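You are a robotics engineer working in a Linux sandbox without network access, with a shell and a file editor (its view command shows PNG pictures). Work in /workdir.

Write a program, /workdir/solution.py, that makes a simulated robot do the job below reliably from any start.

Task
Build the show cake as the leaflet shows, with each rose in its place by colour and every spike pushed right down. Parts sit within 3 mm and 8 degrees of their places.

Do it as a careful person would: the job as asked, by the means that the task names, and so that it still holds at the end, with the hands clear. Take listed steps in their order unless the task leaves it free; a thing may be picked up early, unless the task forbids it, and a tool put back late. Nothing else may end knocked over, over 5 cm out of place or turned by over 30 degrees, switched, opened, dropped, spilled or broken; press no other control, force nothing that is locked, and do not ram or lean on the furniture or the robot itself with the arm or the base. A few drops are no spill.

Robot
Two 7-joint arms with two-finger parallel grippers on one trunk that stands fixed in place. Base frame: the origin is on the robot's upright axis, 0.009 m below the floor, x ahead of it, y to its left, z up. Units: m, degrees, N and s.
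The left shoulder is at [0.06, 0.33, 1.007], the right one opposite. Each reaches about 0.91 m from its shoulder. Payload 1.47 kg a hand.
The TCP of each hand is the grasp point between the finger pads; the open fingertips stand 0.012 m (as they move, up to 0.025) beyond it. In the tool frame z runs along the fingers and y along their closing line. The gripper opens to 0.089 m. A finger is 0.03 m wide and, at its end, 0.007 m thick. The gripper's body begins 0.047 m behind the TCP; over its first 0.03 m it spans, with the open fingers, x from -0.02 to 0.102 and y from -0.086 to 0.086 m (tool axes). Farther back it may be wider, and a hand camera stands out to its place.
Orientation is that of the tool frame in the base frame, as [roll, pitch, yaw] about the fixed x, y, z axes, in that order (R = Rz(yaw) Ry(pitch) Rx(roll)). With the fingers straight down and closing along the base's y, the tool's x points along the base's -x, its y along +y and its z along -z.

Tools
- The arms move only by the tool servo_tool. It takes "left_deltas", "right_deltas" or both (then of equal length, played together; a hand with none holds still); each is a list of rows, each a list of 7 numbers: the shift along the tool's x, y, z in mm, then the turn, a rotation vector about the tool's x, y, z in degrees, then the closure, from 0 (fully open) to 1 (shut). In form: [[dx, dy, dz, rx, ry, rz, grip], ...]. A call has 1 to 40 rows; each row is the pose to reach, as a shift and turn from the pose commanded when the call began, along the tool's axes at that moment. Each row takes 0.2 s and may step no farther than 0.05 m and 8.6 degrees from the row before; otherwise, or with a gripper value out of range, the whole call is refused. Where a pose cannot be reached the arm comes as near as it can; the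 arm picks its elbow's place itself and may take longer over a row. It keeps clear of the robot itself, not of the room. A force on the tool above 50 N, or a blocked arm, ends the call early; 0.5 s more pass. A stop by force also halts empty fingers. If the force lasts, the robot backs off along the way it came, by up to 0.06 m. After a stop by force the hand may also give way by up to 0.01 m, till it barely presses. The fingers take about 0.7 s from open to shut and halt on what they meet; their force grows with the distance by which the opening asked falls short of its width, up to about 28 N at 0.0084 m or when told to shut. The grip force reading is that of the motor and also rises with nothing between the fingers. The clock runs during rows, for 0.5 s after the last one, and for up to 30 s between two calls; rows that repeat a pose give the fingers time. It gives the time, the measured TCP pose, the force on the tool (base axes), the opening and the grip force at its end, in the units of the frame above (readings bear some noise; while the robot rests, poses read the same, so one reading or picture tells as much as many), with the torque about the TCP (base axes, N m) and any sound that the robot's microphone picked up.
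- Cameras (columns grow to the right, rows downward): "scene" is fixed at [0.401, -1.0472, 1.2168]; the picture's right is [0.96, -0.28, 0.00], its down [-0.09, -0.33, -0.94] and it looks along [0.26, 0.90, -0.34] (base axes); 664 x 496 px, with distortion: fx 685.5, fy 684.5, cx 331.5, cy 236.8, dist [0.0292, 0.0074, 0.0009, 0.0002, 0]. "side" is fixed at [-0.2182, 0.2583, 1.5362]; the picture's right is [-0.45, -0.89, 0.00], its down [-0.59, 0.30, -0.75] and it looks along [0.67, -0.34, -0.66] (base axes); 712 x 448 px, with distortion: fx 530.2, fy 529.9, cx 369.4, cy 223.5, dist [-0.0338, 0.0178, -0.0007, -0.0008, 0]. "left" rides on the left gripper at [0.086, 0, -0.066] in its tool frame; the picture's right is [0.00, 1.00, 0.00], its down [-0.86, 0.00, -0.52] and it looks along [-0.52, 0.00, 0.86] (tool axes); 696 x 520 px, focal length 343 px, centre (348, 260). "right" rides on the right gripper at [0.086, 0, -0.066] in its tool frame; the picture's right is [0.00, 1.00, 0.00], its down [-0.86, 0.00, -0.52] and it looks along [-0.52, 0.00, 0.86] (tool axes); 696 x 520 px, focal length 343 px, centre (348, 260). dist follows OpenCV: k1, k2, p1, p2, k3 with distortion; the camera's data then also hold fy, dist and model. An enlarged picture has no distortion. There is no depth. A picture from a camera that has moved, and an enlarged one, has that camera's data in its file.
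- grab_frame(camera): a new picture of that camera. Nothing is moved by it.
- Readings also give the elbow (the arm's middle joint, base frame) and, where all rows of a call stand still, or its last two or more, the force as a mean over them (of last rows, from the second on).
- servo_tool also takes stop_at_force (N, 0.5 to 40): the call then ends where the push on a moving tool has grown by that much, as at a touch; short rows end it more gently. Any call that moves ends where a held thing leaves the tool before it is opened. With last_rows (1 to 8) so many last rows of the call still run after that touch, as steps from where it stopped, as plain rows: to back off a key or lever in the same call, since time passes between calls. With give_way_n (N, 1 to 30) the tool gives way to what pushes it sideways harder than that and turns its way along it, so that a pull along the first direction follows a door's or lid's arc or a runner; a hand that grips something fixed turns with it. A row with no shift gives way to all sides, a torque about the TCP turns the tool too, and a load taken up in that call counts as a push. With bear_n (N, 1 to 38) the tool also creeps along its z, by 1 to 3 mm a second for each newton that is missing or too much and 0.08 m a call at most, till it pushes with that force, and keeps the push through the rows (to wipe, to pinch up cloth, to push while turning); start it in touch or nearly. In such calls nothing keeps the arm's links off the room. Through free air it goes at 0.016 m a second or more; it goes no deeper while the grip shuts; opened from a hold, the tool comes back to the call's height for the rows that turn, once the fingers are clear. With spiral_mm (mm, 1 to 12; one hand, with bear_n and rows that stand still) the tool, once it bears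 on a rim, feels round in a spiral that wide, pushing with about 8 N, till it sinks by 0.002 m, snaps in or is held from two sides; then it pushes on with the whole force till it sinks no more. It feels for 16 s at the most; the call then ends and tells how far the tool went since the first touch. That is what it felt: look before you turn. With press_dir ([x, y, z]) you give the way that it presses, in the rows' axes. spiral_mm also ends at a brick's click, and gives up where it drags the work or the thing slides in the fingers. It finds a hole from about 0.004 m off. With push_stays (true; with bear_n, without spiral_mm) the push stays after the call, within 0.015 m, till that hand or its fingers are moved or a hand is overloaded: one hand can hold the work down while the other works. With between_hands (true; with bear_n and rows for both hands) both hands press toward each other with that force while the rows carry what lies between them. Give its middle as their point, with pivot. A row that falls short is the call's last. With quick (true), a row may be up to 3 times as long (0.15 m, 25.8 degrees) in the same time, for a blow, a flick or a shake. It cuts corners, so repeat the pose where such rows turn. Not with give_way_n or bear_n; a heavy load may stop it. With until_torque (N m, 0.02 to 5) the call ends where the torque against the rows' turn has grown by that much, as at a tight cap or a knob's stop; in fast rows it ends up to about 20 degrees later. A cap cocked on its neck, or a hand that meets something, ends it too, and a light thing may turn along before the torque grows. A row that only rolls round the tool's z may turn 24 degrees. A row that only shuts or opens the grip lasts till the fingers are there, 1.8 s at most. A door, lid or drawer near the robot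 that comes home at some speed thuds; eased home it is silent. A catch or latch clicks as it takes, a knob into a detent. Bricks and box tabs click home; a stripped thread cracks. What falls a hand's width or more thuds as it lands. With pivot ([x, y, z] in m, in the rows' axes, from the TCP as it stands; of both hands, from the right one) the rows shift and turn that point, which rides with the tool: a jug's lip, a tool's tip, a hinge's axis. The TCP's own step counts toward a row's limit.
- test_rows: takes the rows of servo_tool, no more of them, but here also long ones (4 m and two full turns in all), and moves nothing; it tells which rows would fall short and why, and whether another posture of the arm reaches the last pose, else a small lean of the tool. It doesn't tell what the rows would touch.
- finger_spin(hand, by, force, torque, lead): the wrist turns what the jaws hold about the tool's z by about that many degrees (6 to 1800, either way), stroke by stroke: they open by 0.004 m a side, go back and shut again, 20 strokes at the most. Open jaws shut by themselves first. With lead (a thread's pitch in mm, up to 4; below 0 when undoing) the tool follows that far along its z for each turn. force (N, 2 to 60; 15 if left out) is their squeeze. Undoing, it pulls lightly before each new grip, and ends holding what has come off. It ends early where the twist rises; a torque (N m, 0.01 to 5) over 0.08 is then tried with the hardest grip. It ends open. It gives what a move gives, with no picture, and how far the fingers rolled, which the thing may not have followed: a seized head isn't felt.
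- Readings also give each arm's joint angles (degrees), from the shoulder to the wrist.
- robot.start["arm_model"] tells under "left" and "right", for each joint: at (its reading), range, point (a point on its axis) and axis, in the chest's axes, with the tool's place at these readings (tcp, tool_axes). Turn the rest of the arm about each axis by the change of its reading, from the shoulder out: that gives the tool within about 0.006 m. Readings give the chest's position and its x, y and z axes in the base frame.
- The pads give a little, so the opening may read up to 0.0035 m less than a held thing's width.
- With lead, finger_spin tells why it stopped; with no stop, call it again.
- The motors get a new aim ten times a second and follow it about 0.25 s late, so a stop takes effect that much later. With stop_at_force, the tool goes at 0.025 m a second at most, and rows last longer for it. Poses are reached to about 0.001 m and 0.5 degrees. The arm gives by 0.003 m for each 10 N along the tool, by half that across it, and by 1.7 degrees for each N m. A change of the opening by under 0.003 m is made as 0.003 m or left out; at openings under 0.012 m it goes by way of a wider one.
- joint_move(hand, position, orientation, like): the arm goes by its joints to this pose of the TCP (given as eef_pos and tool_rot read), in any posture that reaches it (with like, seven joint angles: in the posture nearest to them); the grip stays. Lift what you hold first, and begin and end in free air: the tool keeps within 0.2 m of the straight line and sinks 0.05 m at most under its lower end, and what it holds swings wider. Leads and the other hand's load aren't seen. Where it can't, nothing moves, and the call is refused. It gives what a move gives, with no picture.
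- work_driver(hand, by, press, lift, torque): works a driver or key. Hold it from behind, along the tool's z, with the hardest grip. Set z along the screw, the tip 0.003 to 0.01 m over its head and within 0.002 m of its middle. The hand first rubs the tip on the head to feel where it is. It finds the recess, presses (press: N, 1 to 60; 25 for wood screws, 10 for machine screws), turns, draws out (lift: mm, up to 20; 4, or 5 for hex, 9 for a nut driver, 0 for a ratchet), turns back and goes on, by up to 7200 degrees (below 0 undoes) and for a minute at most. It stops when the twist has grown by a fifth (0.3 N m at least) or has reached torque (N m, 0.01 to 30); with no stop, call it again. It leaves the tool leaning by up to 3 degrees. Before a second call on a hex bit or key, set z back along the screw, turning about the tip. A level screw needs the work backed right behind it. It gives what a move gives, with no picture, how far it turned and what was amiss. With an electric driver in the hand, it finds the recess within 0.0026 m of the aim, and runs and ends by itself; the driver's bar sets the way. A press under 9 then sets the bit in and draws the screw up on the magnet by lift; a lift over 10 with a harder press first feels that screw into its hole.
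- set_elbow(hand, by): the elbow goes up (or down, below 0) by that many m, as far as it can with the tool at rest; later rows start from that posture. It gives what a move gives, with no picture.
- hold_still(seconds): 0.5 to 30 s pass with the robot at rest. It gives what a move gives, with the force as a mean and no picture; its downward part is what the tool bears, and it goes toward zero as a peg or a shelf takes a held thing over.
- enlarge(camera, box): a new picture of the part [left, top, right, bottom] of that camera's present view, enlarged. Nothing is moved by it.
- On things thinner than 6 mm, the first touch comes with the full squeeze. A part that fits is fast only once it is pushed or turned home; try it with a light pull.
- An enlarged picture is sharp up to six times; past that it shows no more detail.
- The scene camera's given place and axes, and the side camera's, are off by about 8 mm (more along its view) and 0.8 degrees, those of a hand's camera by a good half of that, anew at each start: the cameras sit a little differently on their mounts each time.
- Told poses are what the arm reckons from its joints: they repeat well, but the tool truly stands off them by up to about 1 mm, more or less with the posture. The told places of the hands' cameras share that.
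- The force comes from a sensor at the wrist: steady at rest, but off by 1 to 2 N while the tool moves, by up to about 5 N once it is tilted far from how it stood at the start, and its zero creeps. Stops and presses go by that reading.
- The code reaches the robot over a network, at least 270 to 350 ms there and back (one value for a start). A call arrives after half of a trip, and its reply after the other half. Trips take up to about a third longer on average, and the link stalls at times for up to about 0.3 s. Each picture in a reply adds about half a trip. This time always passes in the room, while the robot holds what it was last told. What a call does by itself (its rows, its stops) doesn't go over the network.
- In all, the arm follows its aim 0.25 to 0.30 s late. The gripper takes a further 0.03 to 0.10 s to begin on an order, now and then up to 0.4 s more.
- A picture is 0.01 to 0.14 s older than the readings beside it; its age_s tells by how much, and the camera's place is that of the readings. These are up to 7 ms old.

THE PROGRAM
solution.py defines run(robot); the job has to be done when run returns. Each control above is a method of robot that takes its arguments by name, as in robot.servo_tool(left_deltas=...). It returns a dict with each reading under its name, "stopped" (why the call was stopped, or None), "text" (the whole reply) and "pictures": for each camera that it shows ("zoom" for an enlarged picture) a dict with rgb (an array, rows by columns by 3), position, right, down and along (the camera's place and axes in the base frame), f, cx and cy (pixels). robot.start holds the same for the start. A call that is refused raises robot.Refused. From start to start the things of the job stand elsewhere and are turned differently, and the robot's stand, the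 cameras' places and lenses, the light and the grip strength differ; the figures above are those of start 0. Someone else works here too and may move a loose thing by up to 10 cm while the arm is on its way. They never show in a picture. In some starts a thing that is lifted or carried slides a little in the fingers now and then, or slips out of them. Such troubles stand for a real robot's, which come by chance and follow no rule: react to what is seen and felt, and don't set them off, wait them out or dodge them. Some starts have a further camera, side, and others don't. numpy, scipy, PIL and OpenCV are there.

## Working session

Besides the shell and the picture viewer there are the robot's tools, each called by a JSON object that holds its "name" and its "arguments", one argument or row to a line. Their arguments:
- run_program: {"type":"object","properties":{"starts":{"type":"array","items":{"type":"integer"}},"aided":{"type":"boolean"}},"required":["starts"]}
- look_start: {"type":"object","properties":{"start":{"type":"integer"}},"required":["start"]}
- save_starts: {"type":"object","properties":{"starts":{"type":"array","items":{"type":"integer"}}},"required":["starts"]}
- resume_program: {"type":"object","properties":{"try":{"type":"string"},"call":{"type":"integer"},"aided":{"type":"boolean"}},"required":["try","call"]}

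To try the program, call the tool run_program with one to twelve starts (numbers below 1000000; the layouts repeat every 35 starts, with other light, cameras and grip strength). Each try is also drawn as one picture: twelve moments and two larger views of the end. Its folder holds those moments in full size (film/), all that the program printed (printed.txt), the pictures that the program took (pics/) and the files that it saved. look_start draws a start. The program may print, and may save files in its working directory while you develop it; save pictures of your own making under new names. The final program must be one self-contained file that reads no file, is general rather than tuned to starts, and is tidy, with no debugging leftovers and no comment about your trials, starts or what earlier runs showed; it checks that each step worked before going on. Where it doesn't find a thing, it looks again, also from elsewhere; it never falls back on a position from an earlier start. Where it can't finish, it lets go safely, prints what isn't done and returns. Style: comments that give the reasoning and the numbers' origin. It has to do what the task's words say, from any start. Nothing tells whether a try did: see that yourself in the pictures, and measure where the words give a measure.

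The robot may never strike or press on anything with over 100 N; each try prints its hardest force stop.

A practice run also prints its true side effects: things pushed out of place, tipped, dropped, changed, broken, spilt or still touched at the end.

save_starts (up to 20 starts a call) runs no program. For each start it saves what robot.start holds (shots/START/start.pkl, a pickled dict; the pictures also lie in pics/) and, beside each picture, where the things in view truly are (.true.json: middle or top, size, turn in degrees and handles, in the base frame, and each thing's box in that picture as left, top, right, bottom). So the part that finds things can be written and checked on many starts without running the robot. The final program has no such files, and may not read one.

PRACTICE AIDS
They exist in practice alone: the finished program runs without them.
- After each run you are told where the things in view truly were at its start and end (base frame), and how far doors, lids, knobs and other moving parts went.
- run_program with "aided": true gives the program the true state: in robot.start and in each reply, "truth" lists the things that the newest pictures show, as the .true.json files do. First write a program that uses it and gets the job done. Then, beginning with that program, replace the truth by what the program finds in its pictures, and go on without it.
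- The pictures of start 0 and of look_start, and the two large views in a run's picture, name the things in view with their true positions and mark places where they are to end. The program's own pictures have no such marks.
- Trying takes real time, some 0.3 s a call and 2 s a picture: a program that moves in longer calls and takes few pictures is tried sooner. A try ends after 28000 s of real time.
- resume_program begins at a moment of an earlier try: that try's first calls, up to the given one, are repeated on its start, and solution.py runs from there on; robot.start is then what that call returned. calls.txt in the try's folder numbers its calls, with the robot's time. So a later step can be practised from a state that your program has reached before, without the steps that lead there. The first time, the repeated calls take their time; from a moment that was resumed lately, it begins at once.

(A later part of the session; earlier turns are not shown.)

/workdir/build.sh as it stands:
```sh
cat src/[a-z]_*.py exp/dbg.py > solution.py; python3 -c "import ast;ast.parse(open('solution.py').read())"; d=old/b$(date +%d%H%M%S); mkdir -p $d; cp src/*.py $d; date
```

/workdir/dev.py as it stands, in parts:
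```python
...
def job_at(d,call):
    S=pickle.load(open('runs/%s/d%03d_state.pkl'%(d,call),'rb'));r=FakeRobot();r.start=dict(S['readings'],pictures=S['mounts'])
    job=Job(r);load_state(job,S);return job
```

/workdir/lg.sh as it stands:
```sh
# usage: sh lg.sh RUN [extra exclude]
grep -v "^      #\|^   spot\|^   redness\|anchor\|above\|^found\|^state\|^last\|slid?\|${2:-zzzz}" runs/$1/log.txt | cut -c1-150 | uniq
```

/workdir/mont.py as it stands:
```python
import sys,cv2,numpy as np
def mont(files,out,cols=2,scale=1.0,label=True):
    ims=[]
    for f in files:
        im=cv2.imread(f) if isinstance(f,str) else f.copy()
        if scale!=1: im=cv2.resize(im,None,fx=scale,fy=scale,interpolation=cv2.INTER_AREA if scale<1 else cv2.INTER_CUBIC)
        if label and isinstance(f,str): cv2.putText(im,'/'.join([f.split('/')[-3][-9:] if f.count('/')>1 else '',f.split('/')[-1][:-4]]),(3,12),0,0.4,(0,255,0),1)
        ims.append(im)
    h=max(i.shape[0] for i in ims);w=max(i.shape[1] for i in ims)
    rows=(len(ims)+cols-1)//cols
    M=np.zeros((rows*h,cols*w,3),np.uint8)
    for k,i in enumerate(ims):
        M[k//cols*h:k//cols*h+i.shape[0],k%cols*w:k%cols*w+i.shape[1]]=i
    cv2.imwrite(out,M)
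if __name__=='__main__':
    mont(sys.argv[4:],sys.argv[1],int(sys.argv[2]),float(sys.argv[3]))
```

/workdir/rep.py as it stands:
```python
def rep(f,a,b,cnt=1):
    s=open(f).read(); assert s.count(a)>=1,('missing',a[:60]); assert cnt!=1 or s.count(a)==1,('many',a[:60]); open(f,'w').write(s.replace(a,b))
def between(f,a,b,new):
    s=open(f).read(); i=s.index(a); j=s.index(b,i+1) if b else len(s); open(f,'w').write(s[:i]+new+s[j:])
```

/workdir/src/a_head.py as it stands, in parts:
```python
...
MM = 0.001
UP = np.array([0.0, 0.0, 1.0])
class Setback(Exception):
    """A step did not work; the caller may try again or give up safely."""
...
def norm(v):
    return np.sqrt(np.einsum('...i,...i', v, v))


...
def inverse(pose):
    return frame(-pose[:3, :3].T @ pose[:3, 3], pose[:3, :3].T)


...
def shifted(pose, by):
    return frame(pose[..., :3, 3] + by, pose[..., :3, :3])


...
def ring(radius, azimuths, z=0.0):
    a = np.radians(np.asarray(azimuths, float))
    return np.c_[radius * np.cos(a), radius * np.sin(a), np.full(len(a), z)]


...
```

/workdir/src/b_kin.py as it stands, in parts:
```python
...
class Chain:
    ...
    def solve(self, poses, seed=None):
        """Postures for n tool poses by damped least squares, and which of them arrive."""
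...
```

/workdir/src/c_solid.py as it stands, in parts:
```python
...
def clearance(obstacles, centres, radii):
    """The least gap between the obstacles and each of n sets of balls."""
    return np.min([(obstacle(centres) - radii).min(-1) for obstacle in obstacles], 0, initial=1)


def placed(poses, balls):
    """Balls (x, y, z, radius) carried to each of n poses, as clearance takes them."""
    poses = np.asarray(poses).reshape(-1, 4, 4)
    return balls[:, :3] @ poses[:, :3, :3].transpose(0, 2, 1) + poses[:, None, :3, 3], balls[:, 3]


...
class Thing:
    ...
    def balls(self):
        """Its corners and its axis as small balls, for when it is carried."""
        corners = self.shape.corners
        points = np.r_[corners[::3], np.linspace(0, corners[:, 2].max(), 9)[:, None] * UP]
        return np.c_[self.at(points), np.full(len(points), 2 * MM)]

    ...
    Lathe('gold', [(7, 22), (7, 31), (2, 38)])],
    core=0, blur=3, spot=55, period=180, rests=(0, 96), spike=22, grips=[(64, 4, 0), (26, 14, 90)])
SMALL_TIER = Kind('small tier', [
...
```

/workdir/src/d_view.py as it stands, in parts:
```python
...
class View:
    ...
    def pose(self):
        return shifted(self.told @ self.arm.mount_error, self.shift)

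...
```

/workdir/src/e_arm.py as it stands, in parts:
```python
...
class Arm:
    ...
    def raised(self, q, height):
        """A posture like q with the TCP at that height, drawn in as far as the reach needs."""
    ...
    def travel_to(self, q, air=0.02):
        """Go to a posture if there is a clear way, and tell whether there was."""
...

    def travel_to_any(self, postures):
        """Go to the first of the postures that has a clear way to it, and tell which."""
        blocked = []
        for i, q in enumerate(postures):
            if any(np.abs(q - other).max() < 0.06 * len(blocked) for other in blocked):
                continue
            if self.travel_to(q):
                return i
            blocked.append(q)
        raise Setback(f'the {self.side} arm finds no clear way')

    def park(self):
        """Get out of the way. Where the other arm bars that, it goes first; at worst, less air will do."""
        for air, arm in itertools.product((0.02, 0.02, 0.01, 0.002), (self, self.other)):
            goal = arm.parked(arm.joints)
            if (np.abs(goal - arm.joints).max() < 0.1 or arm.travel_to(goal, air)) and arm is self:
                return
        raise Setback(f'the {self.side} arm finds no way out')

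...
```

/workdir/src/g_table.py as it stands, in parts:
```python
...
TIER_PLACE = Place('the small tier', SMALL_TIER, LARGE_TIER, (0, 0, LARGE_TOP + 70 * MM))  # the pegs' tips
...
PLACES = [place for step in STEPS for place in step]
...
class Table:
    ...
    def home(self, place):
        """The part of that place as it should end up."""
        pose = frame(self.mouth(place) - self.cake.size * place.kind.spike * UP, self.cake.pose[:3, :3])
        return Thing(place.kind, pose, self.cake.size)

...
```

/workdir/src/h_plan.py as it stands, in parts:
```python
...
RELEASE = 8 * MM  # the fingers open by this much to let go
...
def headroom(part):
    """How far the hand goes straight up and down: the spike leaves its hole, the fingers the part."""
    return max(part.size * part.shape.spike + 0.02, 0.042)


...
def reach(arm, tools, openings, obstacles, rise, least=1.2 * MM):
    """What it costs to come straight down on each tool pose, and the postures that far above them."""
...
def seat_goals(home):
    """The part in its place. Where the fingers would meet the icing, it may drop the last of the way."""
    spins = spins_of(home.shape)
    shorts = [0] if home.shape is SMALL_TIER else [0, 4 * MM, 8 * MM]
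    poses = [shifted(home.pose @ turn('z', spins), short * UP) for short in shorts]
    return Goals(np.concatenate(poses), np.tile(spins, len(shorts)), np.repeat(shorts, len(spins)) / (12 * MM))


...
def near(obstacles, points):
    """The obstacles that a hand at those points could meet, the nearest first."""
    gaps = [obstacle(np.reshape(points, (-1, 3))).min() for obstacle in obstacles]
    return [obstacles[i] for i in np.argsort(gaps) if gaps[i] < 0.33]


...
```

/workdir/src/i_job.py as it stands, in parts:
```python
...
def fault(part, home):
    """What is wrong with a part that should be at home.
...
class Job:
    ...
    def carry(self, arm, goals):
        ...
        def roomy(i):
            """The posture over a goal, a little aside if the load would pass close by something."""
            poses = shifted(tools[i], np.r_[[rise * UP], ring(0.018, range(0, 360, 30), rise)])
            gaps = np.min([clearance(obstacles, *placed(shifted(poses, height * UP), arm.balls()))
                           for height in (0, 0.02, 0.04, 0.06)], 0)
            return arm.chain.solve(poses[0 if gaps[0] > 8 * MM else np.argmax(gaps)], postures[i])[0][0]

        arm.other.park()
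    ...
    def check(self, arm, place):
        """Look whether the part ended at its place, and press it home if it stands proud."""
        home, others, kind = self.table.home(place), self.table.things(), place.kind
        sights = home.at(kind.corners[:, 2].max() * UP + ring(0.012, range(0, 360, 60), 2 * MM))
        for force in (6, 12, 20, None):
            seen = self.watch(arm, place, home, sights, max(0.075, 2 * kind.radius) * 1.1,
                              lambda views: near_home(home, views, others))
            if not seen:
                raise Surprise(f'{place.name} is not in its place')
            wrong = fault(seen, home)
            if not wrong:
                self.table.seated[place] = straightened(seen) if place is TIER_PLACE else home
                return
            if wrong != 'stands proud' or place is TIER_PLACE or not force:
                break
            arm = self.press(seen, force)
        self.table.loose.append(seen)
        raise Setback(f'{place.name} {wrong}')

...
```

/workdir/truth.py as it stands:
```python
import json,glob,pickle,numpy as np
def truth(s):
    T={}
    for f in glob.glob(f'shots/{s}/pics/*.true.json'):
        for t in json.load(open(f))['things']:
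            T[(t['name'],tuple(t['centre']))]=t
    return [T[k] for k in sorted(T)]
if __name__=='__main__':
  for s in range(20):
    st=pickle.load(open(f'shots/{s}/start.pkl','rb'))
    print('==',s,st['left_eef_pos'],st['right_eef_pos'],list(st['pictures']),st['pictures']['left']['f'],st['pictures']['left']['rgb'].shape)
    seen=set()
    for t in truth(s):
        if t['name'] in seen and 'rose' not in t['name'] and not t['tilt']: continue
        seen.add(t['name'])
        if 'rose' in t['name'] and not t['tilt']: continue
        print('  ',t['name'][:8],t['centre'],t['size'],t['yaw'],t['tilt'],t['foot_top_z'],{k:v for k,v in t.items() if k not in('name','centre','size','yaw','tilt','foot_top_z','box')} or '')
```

View /workdir/v/a.jpg

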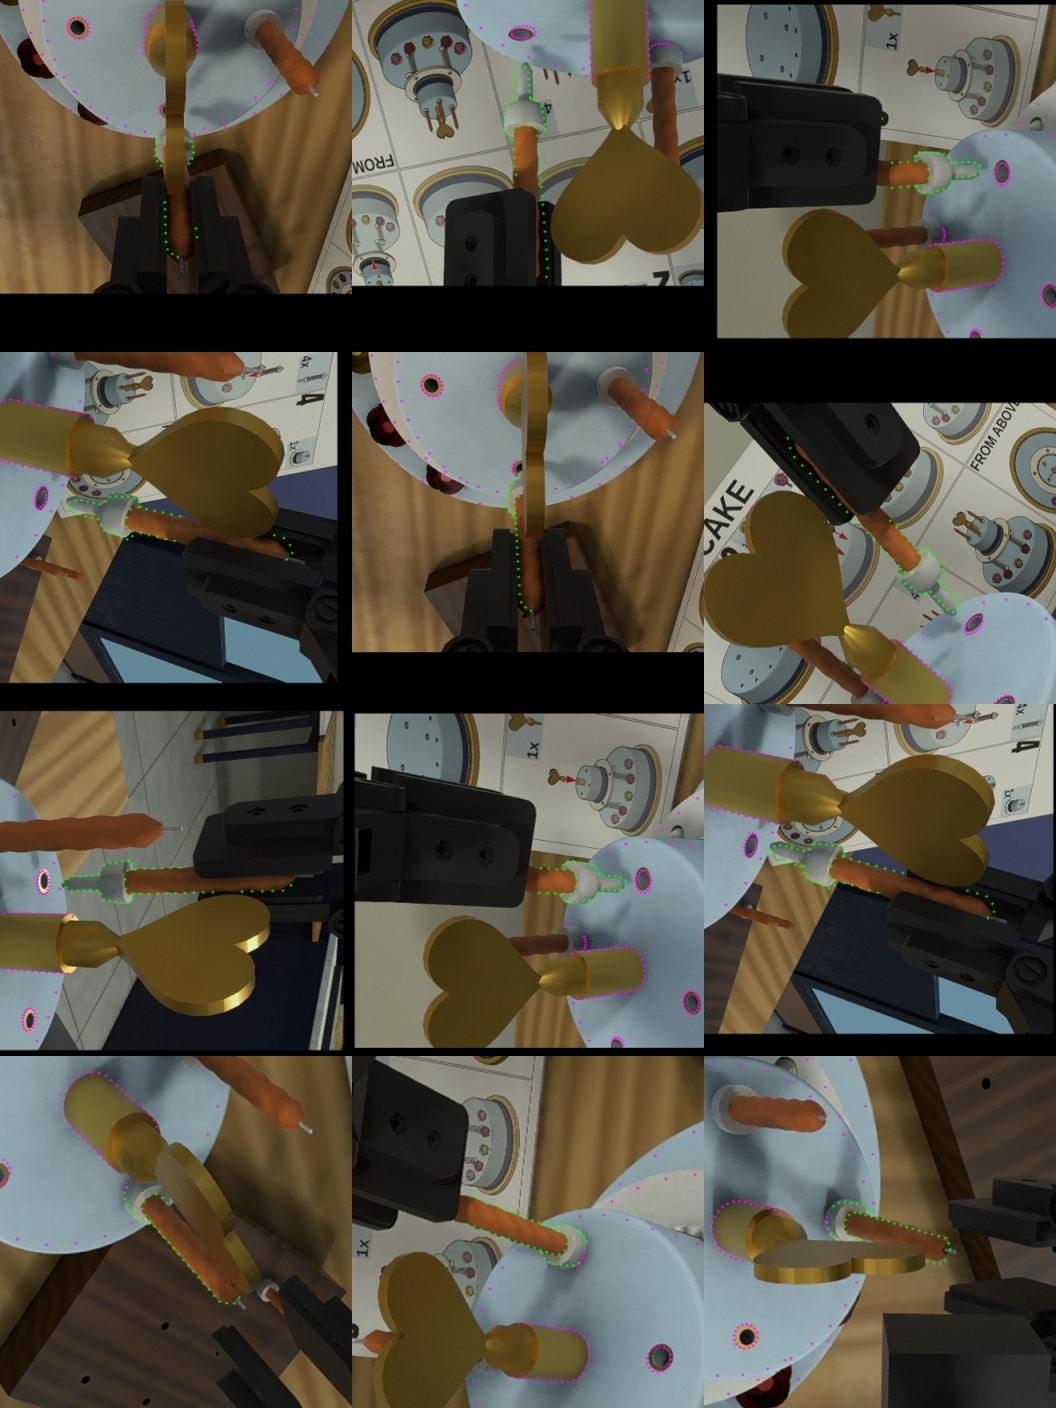

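```bash
cd /workdir && ls runs/014_start11/d5*state.pkl | tr '\n' ' '; cat > t4.py <<'E'
from dev import *
job=job_at('014_start11',569);T=job.table;arm=job.right
place=[p for p in PLACES if p.name=='candle 3'][0]
goals=seat_goals(T.home(place));rise=.042
tools = goals.poses @ inverse(arm.held.pose)
obstacles = near(T.obstacles(), tools[:, :3, 3])
costs, postures = reach(arm, tools, (arm.opening, arm.opening + RELEASE), obstacles, headroom(arm.held),-MM)
print(costs[costs<np.inf],goals.spins[costs<np.inf])
i=np.argmin(costs)
poses = shifted(tools[i], np.r_[[rise * UP], ring(0.018, range(0, 360, 30), rise)])
gaps = np.array([clearance(obstacles, *placed(shifted(poses, height * UP), arm.balls())) for height in (0, 0.02, 0.04, 0.06,.08)])
print((gaps/MM).round())
q=arm.chain.solve(poses[np.argmax(gaps[:4].min(0))], postures[i])[0][0]
print(np.degrees([q,arm.joints]),arm.gaps([q,arm.joints]),poses[0][:3,3],arm.pose[:3,3],T.skyline)
for h in (1.05,1.1,1.15,1.23):
    for s in (arm.joints,q):
        r=arm.raised(s,h);print(h,np.degrees(r).round(),r and (arm.gaps(np.linspace(s,r[0],14))/MM).round())
E
timeout 500 python3 t4.py
```

```text
runs/014_start11/d515_state.pkl runs/014_start11/d556_state.pkl runs/014_start11/d569_state.pkl runs/014_start11/d589_state.pkl [0.913 1.062 4.484 4.52  4.404 5.006 4.771 1.289 1.083 1.398 4.584 4.676 4.456 5.164 4.933 1.664 1.256 1.488 4.703 4.817 4.517 1.731] [  0  10  20  30 180 330 340 350   0  10  20  30 180 330 340 350   0  10  20  30 180 350]
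[[ 3.  3.  9. 16. 20. 20. 14.  6.  2. -6. -3. -5. -4.]
 [ 1.  4. 10. 14. 18. 18. 12.  8.  3. -3. -5. -5. -1.]
 [ 5.  7. 12. 18. 22. 21. 16. 10.  6.  1. -4. -1.  3.]
 [14. 12. 19. 24. 27. 27. 23. 17. 10.  6.  5.  5.  7.]
 [30. 28. 33. 38. 41. 40. 36. 32. 27. 25. 25. 25. 26.]]
[[ 41.411  45.281  -0.238  42.      0.015  92.401 -59.025]
 [  1.5    36.3     0.4    86.2     0.     57.9     2.3  ]] [0.018 0.024] [0.56  0.09  1.025] [ 0.68  -0.309  0.847] 0.8506911350929032
1.05 [[ 2. 33.  0. 58.  0. 89.  2.]] [24. 39. 54. 70. 83. 45. 57. 69. 56. 70. 54. 69. 54. 70.]
1.05 [[ 41.  39.  -0.  48.   0.  93. -59.]] [18. 18. 17. 16. 15. 14. 13. 12. 10.  9.  9.  8. 10. 10.]
1.1 [[ 2. 31.  0. 53.  0. 97.  2.]] [24. 43. 62. 82. 47. 61. 50. 68. 56. 75. 64. 53. 73. 74.]
1.1 [[ 41.  33.  -0.  49.  -0.  97. -59.]] [18. 17. 14. 11. 10.  9. 11. 13. 15. 18. 22. 25. 31. 35.]
1.15 [[  2.  27.   0.  50.   0. 104.   2.]] [24. 47. 70. 43. 60. 52. 74. 67. 60. 54. 64. 68. 86. 93.]
1.15 [[ 41.  26.  -0.  52.  -0. 102. -59.]] [18. 15. 11.  9. 12. 17. 23. 30. 36. 42. 49. 55. 63. 70.]
1.23 [[  1.  10.   0.  60.   0. 110.   2.]] [ 24.  55.  45.  70.  68.  69.  71.  63.  73.  88.  88. 116. 148. 158.]
1.23 [[ 41.  22.  -0.  43.  -0. 115. -59.]] [ 18.  12.  10.  15.  23.  34.  46.  61.  76. 112. 131. 149. 158. 158.]
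```

```bash
cd /workdir && cat > e1.py <<'E'
from rep import *
f='src/i_job.py'
between('src/e_arm.py','    def travel_to_any(','    def park(','''    def travel_to_any(self, postures):
        """Go to the first of the postures that has a clear way to it, or else a narrow one; tell which."""
        blocked = {}
        for i, q in enumerate(postures):
            if all(np.abs(q - other).max() > 0.06 * len(blocked) for other in blocked.values()):
                if self.travel_to(q):
                    return i
                blocked[i] = q
        for i, q in blocked.items():
            if self.travel_to(q, 6 * MM):
                return i
        raise Setback(f'the {self.side} arm finds no clear way')

''')
rep(f,"            return arm.chain.solve(poses[0 if gaps[0] > 8 * MM else np.argmax(gaps)], postures[i])[0][0]\n",
"            q, arrived = arm.chain.solve(poses, postures[i])\n            return q[0 if gaps[0] > 8 * MM else np.argmax(gaps + arrived)]\n")
rep('src/c_solid.py',"rests=(0, 96), spike=22,","rests=(0, 96), spike=21,")
rep(f,"""            wrong = fault(seen, home)
""","""            wrong = fault(seen, home)
            if not wrong and force == 6 and place is not TIER_PLACE and norm((seen.middle - home.middle)[:2]) > 2.3 * MM:
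                wrong = 'stands proud'  # right down, its collar would hold it upright
""")
E
python3 e1.py && sh build.sh
```

```text
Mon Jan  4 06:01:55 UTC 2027
```

{"name": "run_program", "arguments": {
  "starts": [9,12,15,13,38,39,42,45,41,54]
}}

```text
start 9: the program ran to its end; ended at 1235 s after 589 calls; force stops 0; side effects: none; picture: runs/015_start9/film.png
truly, at the start (base frame, m): large cake tier middle [0.579, 0.021, 0.778], turned -85.0 degrees; cake pillar middle [0.661, 0.403, 0.79], turned -98.0 degrees; cake pillar middle [0.653, 0.351, 0.79], turned -98.0 degrees; cake pillar middle [0.646, 0.3, 0.79], turned -98.0 degrees; cake pillar middle [0.638, 0.248, 0.79], turned -98.0 degrees; pink rose middle [0.443, -0.299, 0.744], turned 66.0 degrees; red rose middle [0.391, -0.133, 0.754], turned -8.0 degrees; yellow rose middle [0.504, -0.517, 0.744], turned -170.0 degrees; red rose middle [0.557, -0.328, 0.768], turned 119.0 degrees; pink rose middle [0.559, -0.265, 0.768], turned -171.0 degrees; small cake tier middle [0.446, 0.322, 0.781], turned -134.0 degrees; cake candle middle [0.618, -0.22, 0.792], turned -91.0 degrees; cake candle middle [0.617, -0.272, 0.792], turned -91.0 degrees; cake candle middle [0.616, -0.324, 0.792], turned -91.0 degrees; cake candle middle [0.615, -0.376, 0.792], turned -91.0 degrees; heart topper middle [0.668, 0.455, 0.785], turned -98.0 degrees
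truly, at the end (base frame, m): large cake tier middle [0.579, 0.021, 0.778], turned -85.0 degrees; cake pillar middle [0.526, 0.066, 0.847], turned -162.0 degrees; cake pillar middle [0.534, -0.032, 0.847], turned -104.0 degrees; cake pillar middle [0.623, 0.074, 0.847], turned -132.0 degrees; cake pillar middle [0.632, -0.023, 0.847], turned -154.0 degrees; pink rose middle [0.517, 0.108, 0.824], turned -165.0 degrees; red rose middle [0.482, 0.066, 0.824], turned 129.0 degrees; yellow rose middle [0.472, 0.012, 0.824], turned -147.0 degrees; red rose middle [0.491, -0.04, 0.824], turned 143.0 degrees; pink rose middle [0.534, -0.075, 0.824], turned -137.0 degrees; small cake tier middle [0.579, 0.021, 0.935], turned -175.0 degrees; cake candle middle [0.616, 0.025, 0.981], turned 84.0 degrees; cake candle middle [0.582, -0.016, 0.98], turned 174.0 degrees; cake candle middle [0.576, 0.059, 0.988], turned -177.0 degrees; cake candle middle [0.615, -0.376, 0.792], turned -91.0 degrees; heart topper middle [0.579, 0.021, 1.0], turned -88.0 degrees
Setback: the right arm finds no way out.
Setback: the right arm finds no way out.
Setback: the right arm finds no way out.
Setback: the right arm finds no way out.
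Setback: the right arm finds no way out.
Setback: the right arm finds no way out.
Setback: the right arm finds no way out.
Setback: the right arm finds no way out.
Setback: the right arm finds no way out.
Setback: the right arm finds no way out.
Setback: the right arm finds no way out.
Setback: the left arm finds no way out.
Setback: the right arm finds no way out.
Not done: candle 3, candle 4

start 12: the program ran to its end; ended at 1548 s after 713 calls; force stops 0; side effects: none; picture: runs/015_start12/film.png
truly, at the start (base frame, m): large cake tier middle [0.443, -0.032, 0.771], turned -93.0 degrees; cake pillar middle [0.572, 0.315, 0.782], turned -101.0 degrees; cake pillar middle [0.562, 0.265, 0.782], turned -101.0 degrees; cake pillar middle [0.553, 0.215, 0.782], turned -101.0 degrees; cake pillar middle [0.543, 0.165, 0.782], turned -101.0 degrees; pink rose middle [0.34, -0.321, 0.76], turned -96.0 degrees; red rose middle [0.347, -0.26, 0.76], turned -26.0 degrees; yellow rose middle [0.334, -0.381, 0.76], turned 44.0 degrees; red rose middle [0.394, -0.357, 0.76], turned 114.0 degrees; pink rose middle [0.58, -0.323, 0.737], turned 13.0 degrees; small cake tier middle [0.4, 0.227, 0.773], turned -7.0 degrees; cake candle middle [0.462, -0.257, 0.784], turned -96.0 degrees; cake candle middle [0.457, -0.307, 0.784], turned -96.0 degrees; cake candle middle [0.451, -0.358, 0.784], turned -96.0 degrees; cake candle middle [0.446, -0.409, 0.784], turned -96.0 degrees; heart topper middle [0.582, 0.365, 0.777], turned -101.0 degrees
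truly, at the end (base frame, m): large cake tier middle [0.443, -0.031, 0.771], turned -93.0 degrees; cake pillar middle [0.398, 0.019, 0.837], turned -154.0 degrees; cake pillar middle [0.393, -0.076, 0.837], turned 175.0 degrees; cake pillar middle [0.493, 0.014, 0.837], turned -106.0 degrees; cake pillar middle [0.488, -0.081, 0.837], turned -143.0 degrees; pink rose middle [0.386, -0.119, 0.815], turned -39.0 degrees; red rose middle [0.356, 0.025, 0.815], turned 40.0 degrees; yellow rose middle [0.339, -0.025, 0.815], turned 161.0 degrees; red rose middle [0.35, -0.079, 0.815], turned 159.0 degrees; pink rose middle [0.396, 0.061, 0.815], turned -40.0 degrees; small cake tier middle [0.444, -0.03, 0.923], turned -3.0 degrees; cake candle middle [0.445, 0.007, 0.967], turned -59.0 degrees; cake candle middle [0.48, -0.031, 0.967], turned 21.0 degrees; cake candle middle [0.441, -0.066, 0.968], turned 139.0 degrees; cake candle middle [0.407, -0.028, 0.967], turned 54.0 degrees; heart topper middle [0.444, -0.03, 0.987], turned -92.0 degrees
The cake is built.

start 15: the program ran to its end; ended at 1344 s after 620 calls; force stops 0; side effects: none; picture: runs/015_start15/film.png
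truly, at the start (base frame, m): large cake tier middle [0.548, -0.055, 0.769], turned -82.0 degrees; cake pillar middle [0.608, 0.341, 0.781], turned -55.0 degrees; cake pillar middle [0.638, 0.298, 0.781], turned -55.0 degrees; cake pillar middle [0.668, 0.256, 0.781], turned -55.0 degrees; cake pillar middle [0.697, 0.213, 0.781], turned -55.0 degrees; pink rose middle [0.505, -0.389, 0.735], turned 158.0 degrees; red rose middle [0.501, -0.209, 0.739], turned -104.0 degrees; yellow rose middle [0.571, -0.598, 0.745], turned -144.0 degrees; red rose middle [0.666, -0.411, 0.759], turned 99.0 degrees; pink rose middle [0.688, -0.353, 0.759], turned 169.0 degrees; small cake tier middle [0.399, 0.289, 0.772], turned 143.0 degrees; cake candle middle [0.76, -0.331, 0.783], turned -111.0 degrees; cake candle middle [0.741, -0.379, 0.783], turned -111.0 degrees; cake candle middle [0.722, -0.428, 0.783], turned -111.0 degrees; cake candle middle [0.703, -0.476, 0.783], turned -111.0 degrees; heart topper middle [0.579, 0.384, 0.776], turned -55.0 degrees
truly, at the end (base frame, m): large cake tier middle [0.548, -0.055, 0.769], turned -82.0 degrees; cake pillar middle [0.494, -0.014, 0.837], turned -57.0 degrees; cake pillar middle [0.603, -0.097, 0.837], turned 23.0 degrees; cake pillar middle [0.507, -0.11, 0.837], turned -57.0 degrees; cake pillar middle [0.59, 0.0, 0.837], turned -57.0 degrees; pink rose middle [0.483, 0.028, 0.815], turned -137.0 degrees; red rose middle [0.45, -0.015, 0.815], turned 144.0 degrees; yellow rose middle [0.443, -0.07, 0.815], turned 49.0 degrees; red rose middle [0.465, -0.12, 0.815], turned 126.0 degrees; pink rose middle [0.508, -0.153, 0.815], turned -134.0 degrees; small cake tier middle [0.549, -0.055, 0.925], turned -172.0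 degrees; cake candle middle [0.586, -0.05, 0.971], turned -72.0 degrees; cake candle middle [0.545, -0.019, 0.97], turned 127.0 degrees; cake candle middle [0.555, -0.092, 0.97], turned 26.0 degrees; cake candle middle [0.513, -0.06, 0.97], turned 36.0 degrees; heart topper middle [0.549, -0.055, 0.99], turned -82.0 degrees
The cake is built.

start 13: the program ran to its end; ended at 1465 s after 736 calls; force stops 0; side effects: none; picture: runs/015_start13/film.png
truly, at the start (base frame, m): large cake tier middle [0.498, -0.061, 0.769], turned -98.0 degrees; cake pillar middle [0.6, 0.322, 0.781], turned -83.0 degrees; cake pillar middle [0.607, 0.269, 0.781], turned -83.0 degrees; cake pillar middle [0.614, 0.217, 0.781], turned -83.0 degrees; cake pillar middle [0.62, 0.164, 0.781], turned -83.0 degrees; pink rose middle [0.432, -0.336, 0.758], turned -121.0 degrees; red rose middle [0.529, -0.259, 0.758], turned 100.0 degrees; yellow rose middle [0.399, -0.39, 0.758], turned 19.0 degrees; red rose middle [0.466, -0.394, 0.758], turned 89.0 degrees; pink rose middle [0.572, -0.427, 0.744], turned -146.0 degrees; small cake tier middle [0.409, 0.244, 0.771], turned -75.0 degrees; cake candle middle [0.575, -0.33, 0.783], turned -121.0 degrees; cake candle middle [0.547, -0.375, 0.783], turned -121.0 degrees; cake candle middle [0.52, -0.42, 0.783], turned -121.0 degrees; cake candle middle [0.492, -0.466, 0.783], turned -121.0 degrees; heart topper middle [0.593, 0.375, 0.776], turned -83.0 degrees
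truly, at the end (base frame, m): large cake tier middle [0.498, -0.061, 0.769], turned -98.0 degrees; cake pillar middle [0.442, -0.103, 0.838], turned -92.0 degrees; cake pillar middle [0.54, -0.117, 0.838], turned -151.0 degrees; cake pillar middle [0.456, -0.005, 0.838], turned -131.0 degrees; cake pillar middle [0.553, -0.019, 0.838], turned -91.0 degrees; pink rose middle [0.457, 0.039, 0.815], turned -119.0 degrees; red rose middle [0.412, 0.006, 0.815], turned 164.0 degrees; yellow rose middle [0.39, -0.046, 0.815], turned 28.0 degrees; red rose middle [0.397, -0.101, 0.815], turned 175.0 degrees; pink rose middle [0.431, -0.147, 0.815], turned -100.0 degrees; small cake tier middle [0.497, -0.061, 0.927], turned -98.0 degrees; cake candle middle [0.535, -0.066, 0.974], turned -68.0 degrees; cake candle middle [0.503, -0.024, 0.974], turned -120.0 degrees; cake candle middle [0.492, -0.098, 0.974], turned 61.0 degrees; cake candle middle [0.46, -0.055, 0.974], turned -50.0 degrees; heart topper middle [0.498, -0.061, 0.994], turned -98.0 degrees
Setback: the red rose has been moved.
Setback: the pink rose has been moved.
Setback: the part for rose 5 (pink rose) is nowhere to be seen.
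The cake is built.

start 38: the program ran to its end; ended at 1324 s after 659 calls; force stops 0; side effects: none; picture: runs/015_start38/film.png
truly, at the start (base frame, m): large cake tier middle [0.559, -0.109, 0.782], turned -100.0 degrees; cake pillar middle [0.679, 0.288, 0.794], turned -94.0 degrees; cake pillar middle [0.676, 0.235, 0.794], turned -94.0 degrees; cake pillar middle [0.672, 0.182, 0.794], turned -94.0 degrees; cake pillar middle [0.669, 0.129, 0.794], turned -94.0 degrees; pink rose middle [0.374, -0.381, 0.758], turned -75.0 degrees; red rose middle [0.399, -0.365, 0.751], turned -81.0 degrees; yellow rose middle [0.484, -0.556, 0.758], turned 101.0 degrees; red rose middle [0.539, -0.465, 0.771], turned 109.0 degrees; pink rose middle [0.551, -0.402, 0.771], turned 179.0 degrees; small cake tier middle [0.5, 0.191, 0.785], turned 42.0 degrees; cake candle middle [0.618, -0.366, 0.796], turned -101.0 degrees; cake candle middle [0.608, -0.418, 0.796], turned -101.0 degrees; cake candle middle [0.598, -0.471, 0.796], turned -101.0 degrees; cake candle middle [0.588, -0.523, 0.796], turned -101.0 degrees; heart topper middle [0.683, 0.341, 0.789], turned -94.0 degrees
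truly, at the end (base frame, m): large cake tier middle [0.559, -0.108, 0.782], turned -100.0 degrees; cake pillar middle [0.519, -0.051, 0.852], turned -104.0 degrees; cake pillar middle [0.502, -0.149, 0.852], turned -164.0 degrees; cake pillar middle [0.617, -0.068, 0.852], turned -43.0 degrees; cake pillar middle [0.6, -0.166, 0.852], turned -114.0 degrees; pink rose middle [0.49, -0.191, 0.829], turned -25.0 degrees; red rose middle [0.476, -0.039, 0.829], turned 155.0 degrees; yellow rose middle [0.453, -0.09, 0.829], turned -151.0 degrees; red rose middle [0.458, -0.145, 0.829], turned 119.0 degrees; pink rose middle [0.522, -0.007, 0.829], turned -106.0 degrees; small cake tier middle [0.56, -0.109, 0.941], turned -10.0 degrees; cake candle middle [0.597, -0.116, 0.987], turned -50.0 degrees; cake candle middle [0.567, -0.072, 0.987], turned 39.0 degrees; cake candle middle [0.552, -0.146, 0.988], turned -131.0 degrees; cake candle middle [0.523, -0.102, 0.987], turned -11.0 degrees; heart topper middle [0.56, -0.109, 1.008], turned -98.0 degrees
The cake is built.

start 39: the program ran to its end; ended at 1315 s after 625 calls; force stops 0; side effects: none; picture: runs/015_start39/film.png
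truly, at the start (base frame, m): large cake tier middle [0.532, 0.005, 0.779], turned 11.0 degrees; cake pillar middle [0.696, 0.383, 0.791], turned -74.0 degrees; cake pillar middle [0.71, 0.335, 0.791], turned -74.0 degrees; cake pillar middle [0.724, 0.287, 0.791], turned -74.0 degrees; cake pillar middle [0.738, 0.239, 0.791], turned -74.0 degrees; pink rose middle [0.435, -0.34, 0.756], turned -59.0 degrees; red rose middle [0.429, -0.268, 0.756], turned 114.0 degrees; yellow rose middle [0.528, -0.466, 0.756], turned -120.0 degrees; red rose middle [0.601, -0.523, 0.75], turned -155.0 degrees; pink rose middle [0.563, -0.265, 0.769], turned -166.0 degrees; small cake tier middle [0.5, 0.331, 0.782], turned -9.0 degrees; cake candle middle [0.615, -0.216, 0.792], turned -86.0 degrees; cake candle middle [0.619, -0.266, 0.792], turned -86.0 degrees; cake candle middle [0.623, -0.315, 0.792], turned -86.0 degrees; cake candle middle [0.627, -0.365, 0.792], turned -86.0 degrees; heart topper middle [0.682, 0.431, 0.786], turned -74.0 degrees
truly, at the end (base frame, m): large cake tier middle [0.532, 0.005, 0.779], turned 11.0 degrees; cake pillar middle [0.477, 0.041, 0.845], turned -152.0 degrees; cake pillar middle [0.496, -0.05, 0.845], turned -153.0 degrees; cake pillar middle [0.569, 0.06, 0.845], turned -73.0 degrees; cake pillar middle [0.587, -0.031, 0.845], turned -123.0 degrees; pink rose middle [0.628, -0.027, 0.823], turned 5.0 degrees; red rose middle [0.599, -0.072, 0.823], turned -175.0 degrees; yellow rose middle [0.552, -0.095, 0.823], turned -122.0 degrees; red rose middle [0.499, -0.092, 0.823], turned 176.0 degrees; pink rose middle [0.455, -0.062, 0.823], turned -163.0 degrees; small cake tier middle [0.533, 0.005, 0.928], turned -78.0 degrees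; cake candle middle [0.568, 0.012, 0.973], turned -84.0 degrees; cake candle middle [0.526, 0.04, 0.973], turned -14.0 degrees; cake candle middle [0.541, -0.03, 0.972], turned -2.0 degrees; cake candle middle [0.498, -0.002, 0.973], turned -74.0 degrees; heart topper middle [0.533, 0.005, 0.991], turned -168.0 degrees
The cake is built.

start 42: the program ran to its end; ended at 1272 s after 602 calls; force stops 0; side effects: none; picture: runs/015_start42/film.png
truly, at the start (base frame, m): large cake tier middle [0.483, -0.139, 0.763], turned -105.0 degrees; cake pillar middle [0.736, 0.168, 0.774], turned -91.0 degrees; cake pillar middle [0.735, 0.118, 0.774], turned -91.0 degrees; cake pillar middle [0.734, 0.069, 0.774], turned -91.0 degrees; cake pillar middle [0.733, 0.02, 0.774], turned -91.0 degrees; pink rose middle [0.506, -0.439, 0.753], turned -90.0 degrees; red rose middle [0.506, -0.38, 0.753], turned -20.0 degrees; yellow rose middle [0.328, -0.537, 0.74], turned 13.0 degrees; red rose middle [0.499, -0.589, 0.74], turned -103.0 degrees; pink rose middle [0.561, -0.41, 0.753], turned -170.0 degrees; small cake tier middle [0.561, 0.146, 0.765], turned 51.0 degrees; cake candle middle [0.616, -0.365, 0.776], turned -90.0 degrees; cake candle middle [0.616, -0.415, 0.776], turned -90.0 degrees; cake candle middle [0.616, -0.464, 0.776], turned -90.0 degrees; cake candle middle [0.616, -0.513, 0.776], turned -90.0 degrees; heart topper middle [0.737, 0.217, 0.769], turned -91.0 degrees
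truly, at the end (base frame, m): large cake tier middle [0.483, -0.139, 0.763], turned -105.0 degrees; cake pillar middle [0.451, -0.083, 0.827], turned -166.0 degrees; cake pillar middle [0.516, -0.195, 0.827], turned -117.0 degrees; cake pillar middle [0.427, -0.171, 0.827], turned -147.0 degrees; cake pillar middle [0.54, -0.106, 0.827], turned -87.0 degrees; pink rose middle [0.412, -0.21, 0.806], turned -51.0 degrees; red rose middle [0.412, -0.068, 0.806], turned 68.0 degrees; yellow rose middle [0.387, -0.113, 0.806], turned 78.0 degrees; red rose middle [0.387, -0.165, 0.806], turned 0.0 degrees; pink rose middle [0.457, -0.042, 0.806], turned -120.0 degrees; small cake tier middle [0.484, -0.138, 0.91], turned -15.0 degrees; cake candle middle [0.518, -0.147, 0.954], turned 35.0 degrees; cake candle middle [0.475, -0.172, 0.953], turned 135.0 degrees; cake candle middle [0.493, -0.104, 0.953], turned -34.0 degrees; cake candle middle [0.45, -0.129, 0.953], turned -85.0 degrees; heart topper middle [0.484, -0.138, 0.972], turned -107.0 degrees
The cake is built.

start 45: the program ran to its end; ended at 1332 s after 649 calls; force stops 0; side effects: none; picture: runs/015_start45/film.png
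truly, at the start (base frame, m): large cake tier middle [0.549, 0.027, 0.765], turned -91.0 degrees; cake pillar middle [0.723, 0.367, 0.776], turned -85.0 degrees; cake pillar middle [0.728, 0.319, 0.776], turned -85.0 degrees; cake pillar middle [0.732, 0.27, 0.776], turned -85.0 degrees; cake pillar middle [0.737, 0.221, 0.776], turned -85.0 degrees; pink rose middle [0.536, -0.249, 0.755], turned -94.0 degrees; red rose middle [0.54, -0.19, 0.755], turned -24.0 degrees; yellow rose middle [0.461, -0.373, 0.742], turned 62.0 degrees; red rose middle [0.608, -0.414, 0.742], turned -113.0 degrees; pink rose middle [0.593, -0.224, 0.755], turned -174.0 degrees; small cake tier middle [0.534, 0.287, 0.767], turned 1.0 degrees; cake candle middle [0.651, -0.184, 0.777], turned -94.0 degrees; cake candle middle [0.648, -0.233, 0.777], turned -94.0 degrees; cake candle middle [0.644, -0.282, 0.777], turned -94.0 degrees; cake candle middle [0.641, -0.331, 0.777], turned -94.0 degrees; heart topper middle [0.719, 0.416, 0.771], turned -85.0 degrees
truly, at the end (base frame, m): large cake tier middle [0.549, 0.027, 0.765], turned -91.0 degrees; cake pillar middle [0.503, -0.017, 0.829], turned -86.0 degrees; cake pillar middle [0.505, 0.074, 0.829], turned -156.0 degrees; cake pillar middle [0.597, 0.073, 0.829], turned -86.0 degrees; cake pillar middle [0.595, -0.019, 0.829], turned -126.0 degrees; pink rose middle [0.501, 0.115, 0.808], turned -96.0 degrees; red rose middle [0.464, 0.079, 0.808], turned -6.0 degrees; yellow rose middle [0.449, 0.029, 0.808], turned 75.0 degrees; red rose middle [0.462, -0.021, 0.808], turned 73.0 degrees; pink rose middle [0.498, -0.058, 0.808], turned -134.0 degrees; small cake tier middle [0.549, 0.028, 0.911], turned -1.0 degrees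; cake candle middle [0.584, 0.027, 0.954], turned -125.0 degrees; cake candle middle [0.55, 0.063, 0.954], turned -136.0 degrees; cake candle middle [0.514, 0.029, 0.955], turned -135.0 degrees; cake candle middle [0.549, -0.007, 0.954], turned -126.0 degrees; heart topper middle [0.55, 0.028, 0.973], turned -90.0 degrees
Setback: the fingers missed the red rose.
The cake is built.

start 41: the program ran to its end; ended at 1192 s after 583 calls; force stops 0; side effects: none; picture: runs/015_start41/film.png
truly, at the start (base frame, m): large cake tier middle [0.514, -0.063, 0.765], turned -77.0 degrees; cake pillar middle [0.633, 0.319, 0.777], turned -46.0 degrees; cake pillar middle [0.668, 0.283, 0.777], turned -46.0 degrees; cake pillar middle [0.703, 0.247, 0.777], turned -46.0 degrees; cake pillar middle [0.738, 0.211, 0.777], turned -46.0 degrees; pink rose middle [0.633, -0.334, 0.755], turned -106.0 degrees; red rose middle [0.601, -0.261, 0.742], turned 55.0 degrees; yellow rose middle [0.48, -0.406, 0.742], turned -52.0 degrees; red rose middle [0.679, -0.378, 0.755], turned 104.0 degrees; pink rose middle [0.714, -0.244, 0.755], turned -88.0 degrees; small cake tier middle [0.412, 0.335, 0.768], turned 139.0 degrees; cake candle middle [0.761, -0.292, 0.778], turned -106.0 degrees; cake candle middle [0.748, -0.341, 0.778], turned -106.0 degrees; cake candle middle [0.734, -0.389, 0.778], turned -106.0 degrees; cake candle middle [0.72, -0.437, 0.778], turned -106.0 degrees; heart topper middle [0.599, 0.355, 0.771], turned -46.0 degrees
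truly, at the end (base frame, m): large cake tier middle [0.514, -0.063, 0.765], turned -77.0 degrees; cake pillar middle [0.458, -0.028, 0.831], turned -53.0 degrees; cake pillar middle [0.479, -0.119, 0.831], turned -123.0 degrees; cake pillar middle [0.55, -0.007, 0.831], turned -74.0 degrees; cake pillar middle [0.571, -0.098, 0.831], turned -84.0 degrees; pink rose middle [0.445, 0.013, 0.809], turned -25.0 degrees; red rose middle [0.439, -0.132, 0.809], turned 58.0 degrees; yellow rose middle [0.414, -0.085, 0.809], turned -48.0 degrees; red rose middle [0.417, -0.033, 0.809], turned 167.0 degrees; pink rose middle [0.483, -0.161, 0.809], turned -29.0 degrees; small cake tier middle [0.514, -0.063, 0.915], turned 103.0 degrees; cake candle middle [0.549, -0.056, 0.959], turned 37.0 degrees; cake candle middle [0.507, -0.029, 0.959], turned -124.0 degrees; cake candle middle [0.522, -0.098, 0.958], turned -114.0 degrees; cake candle middle [0.48, -0.072, 0.958], turned -14.0 degrees; heart topper middle [0.515, -0.063, 0.978], turned -77.0 degrees
The cake is built.

start 54: the program ran to its end; ended at 1251 s after 596 calls; force stops 0; side effects: none; picture: runs/015_start54/film.png
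truly, at the start (base frame, m): large cake tier middle [0.439, -0.182, 0.765], turned -96.0 degrees; cake pillar middle [0.679, 0.111, 0.776], turned -80.0 degrees; cake pillar middle [0.687, 0.064, 0.776], turned -80.0 degrees; cake pillar middle [0.695, 0.016, 0.776], turned -80.0 degrees; cake pillar middle [0.703, -0.032, 0.776], turned -80.0 degrees; pink rose middle [0.395, -0.509, 0.755], turned -93.0 degrees; red rose middle [0.283, -0.401, 0.733], turned 36.0 degrees; yellow rose middle [0.253, -0.529, 0.737], turned 167.0 degrees; red rose middle [0.442, -0.726, 0.737], turned -1.0 degrees; pink rose middle [0.45, -0.483, 0.755], turned -173.0 degrees; small cake tier middle [0.444, 0.078, 0.767], turned -138.0 degrees; cake candle middle [0.507, -0.442, 0.777], turned -93.0 degrees; cake candle middle [0.504, -0.491, 0.777], turned -93.0 degrees; cake candle middle [0.502, -0.539, 0.777], turned -93.0 degrees; cake candle middle [0.499, -0.587, 0.777], turned -93.0 degrees; heart topper middle [0.67, 0.159, 0.771], turned -80.0 degrees
truly, at the end (base frame, m): large cake tier middle [0.439, -0.182, 0.765], turned -96.0 degrees; cake pillar middle [0.399, -0.133, 0.828], turned -85.0 degrees; cake pillar middle [0.389, -0.222, 0.828], turned -136.0 degrees; cake pillar middle [0.479, -0.232, 0.828], turned -106.0 degrees; cake pillar middle [0.489, -0.142, 0.828], turned -126.0 degrees; pink rose middle [0.398, -0.092, 0.807], turned -30.0 degrees; red rose middle [0.348, -0.222, 0.807], turned 12.0 degrees; yellow rose middle [0.34, -0.172, 0.807], turned 172.0 degrees; red rose middle [0.359, -0.124, 0.807], turned -140.0 degrees; pink rose middle [0.38, -0.262, 0.807], turned -178.0 degrees; small cake tier middle [0.44, -0.182, 0.909], turned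 -96.0 degrees; cake candle middle [0.405, -0.179, 0.951], turned -139.0 degrees; cake candle middle [0.473, -0.186, 0.953], turned -49.0 degrees; cake candle middle [0.436, -0.217, 0.952], turned -169.0 degrees; cake candle middle [0.443, -0.148, 0.952], turned 22.0 degrees; heart topper middle [0.44, -0.182, 0.97], turned -96.0 degrees
The cake is built.
```

```bash
cd /workdir; grep -v "anchor\|slid" runs/015_start9/log.txt | sed -n '/^plan candle 3/,/^SETBACK/p' | tail -16 | cut -c1-130; echo; sh lg.sh 015_start13 | grep -B3 -A5 SETBACK | cut -c1-120; grep -h "^last" runs/015_start13/log.txt | head -7; echo; grep -B7 SETBACK runs/015_start45/log.txt | cut -c1-130
```

```text
      #576 t1215/1157 r servo [0.579 0.050 1.011] lean0 w8.8 [0.2 -0.8 0.2] STOP stopped in row 7 (right hand): the force on the t
   depth -0.22 of 12.21 [-0.1 0.6] [0.2 -0.8 0.2]
      #577 t1216/1159 r servo [0.579 0.050 1.015] lean0 w8.8 [0.1 -1.0 -0.3] 
      #578 t1217/1160 r servo [0.579 0.051 1.016] lean0 w8.8 [0.2 -1.1 -0.4] 
      #579 t1218/1161 r servo [0.578 0.051 1.014] lean0 w8.8 [0.4 -1.1 -0.1] 
      #580 t1221/1166 r servo [0.578 0.052 1.011] lean0 w8.8 [0.3 -1.0 0.3] STOP stopped in row 7 (right hand): the force on the t
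   depth -0.32 of 12.21 [-0.2 0.7] [0.3 -1.0 0.3]
      #581 t1222/1169 r servo [0.578 0.051 1.015] lean0 w8.8 [0.3 -1.0 -0.2] 
      #582 t1223/1170 r servo [0.577 0.051 1.016] lean0 w8.8 [0.5 -1.0 -0.6] 
      #583 t1224/1172 r servo [0.576 0.052 1.013] lean0 w8.8 [0.4 -0.8 -0.2] 
      #584 t1228/1185 r servo [0.576 0.051 1.002] lean0 w8.8 [0.0 -1.6 0.2] STOP stopped in row 15 (right hand): the force on the 
      #585 t1230/1191 r servo [0.576 0.051 1.002] lean0 w8.8 [-0.1 -1.6 3.8] 
   depth 8.68 of 12.21 [0.0 -0.4] [-0.1 -1.6 3.8]
      #586 t1232/1197 r servo [0.576 0.051 1.002] lean0 w16.8 [0.4 -1.0 -0.4] 
      #587 t1235/1198 r servo [0.576 0.052 1.040] lean0 w16.8 [0.2 -1.1 -0.5] 
SETBACK the right arm finds no way out

check @100 pink rose r:0.70/121 l:0.68/117 [0.3 0.7 0.5] 0.06 0.00
inspect @105 red rose r:0.72/103 r:0.59/90 [-6.1 -6.9 4.1] 6.44 66.53
plan rose 2 (red rose) right [0.460 -0.401 0.765] tilt66 cost 2.36 beta-36 lean30 open 42.32
SETBACK the red rose has been moved
cake 0.77
leaflet [0.709 -0.100 0.723] 378 169.30 546.08 53.23
inspect @149 red rose r:0.67/140 r:0.60/141 [0.1 0.2 -0.7] 3.71 6.85
plan rose 2 (red rose) right [0.529 -0.257 0.758] tilt0 cost 0.64 beta0 lean0 open 42.32
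held @164 red rose r:0.61/134 l:0.67/66 [2.1 -1.5 -0.4] 4.44 0.31
--
inspect @176 pink rose r:0.57/140 r:0.48/132 [2.4 1.2 -0.4] 7.47 14.31
inspect @178 pink rose r:0.63/131 r:0.45/132 r:0.55/145 [2.2 -1.7 -1.2] 7.47 0.42
plan rose 5 (pink rose) right [0.572 -0.427 0.745] tilt0 cost 0.78 beta0 lean0 open 42.32
SETBACK the pink rose has been moved
cake 0.73
leaflet [0.709 -0.100 0.723] 392 169.37 548.29 51.08
inspect @221 yellow rose r:0.68/123 r:0.76/120 [-1.4 1.0 -3.1] 11.78 7.40
plan rose 3 (yellow rose) right [0.399 -0.391 0.757] tilt0 cost 0.81 beta0 lean0 open 42.32
held @235 yellow rose r:0.70/131 l:0.75/53 [-0.2 -0.1 1.2] 4.94 0.13
--
held @271 red rose r:0.64/140 l:0.66/64 [1.4 0.5 -1.1] 0.36 -0.00
   depth 17.82 of 17.23 [0.3 -0.1] [0.0 0.1 0.0]
check @278 red rose r:0.67/123 l:0.71/118 [0.3 0.5 -0.3] 0.05 -0.00
SETBACK the part for rose 5 (pink rose) is nowhere to be seen
cake 0.73
leaflet [0.709 -0.100 0.723] 404 169.18 548.82 50.36
inspect @318 pink rose r:0.62/171 r:0.54/164 [1.0 -0.0 1.3] 173.50 178.19
plan rose 5 (pink rose) NONE [0.578 -0.505 0.744] 178.19
plan relay right [0.578 -0.505 0.744] tilt178 cost 5.92 beta-120 lean58 open 42.32
last @83 pink rose r:0.52/123 [0.1 -0.0 -0.0]
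last @110 red rose r:0.27/153 [-2.8 -3.2 0.0]
last @153 red rose r:0.55/129 [-0.3 -0.4 -0.0]
last @182 pink rose r:0.14/131 [-2.4 -2.0 0.0]
last @225 yellow rose r:0.67/121 [-0.0 0.5 -0.0]
last @261 red rose r:0.55/121 [-0.4 0.7 0.0]
last @322 pink rose r:0.36/165 [1.6 -1.5 -0.0]

      #78 t128/141 r joint [0.608 -0.413 0.808] lean0 w40.4 [0.1 0.0 -0.1] 
last @79 red rose r:0.61/123 [0.2 -0.5 -0.0]
      #80 t130/143 r servo [0.608 -0.413 0.800] lean0 w40.4 [0.0 0.1 0.1] 
      #81 t133/145 r servo [0.608 -0.414 0.767] lean0 w40.4 [0.1 0.2 0.0] 
      #82 t136/146 r servo [0.608 -0.413 0.767] lean0 w0.0 [0.1 0.0 0.0] 
      #83 t137/147 r servo [0.608 -0.413 0.767] lean0 w40.0 [0.1 0.1 0.1] 
      #84 t139/148 r servo [0.608 -0.414 0.808] lean0 w40.0 [0.1 -0.1 0.1] 
SETBACK the fingers missed the red rose
```

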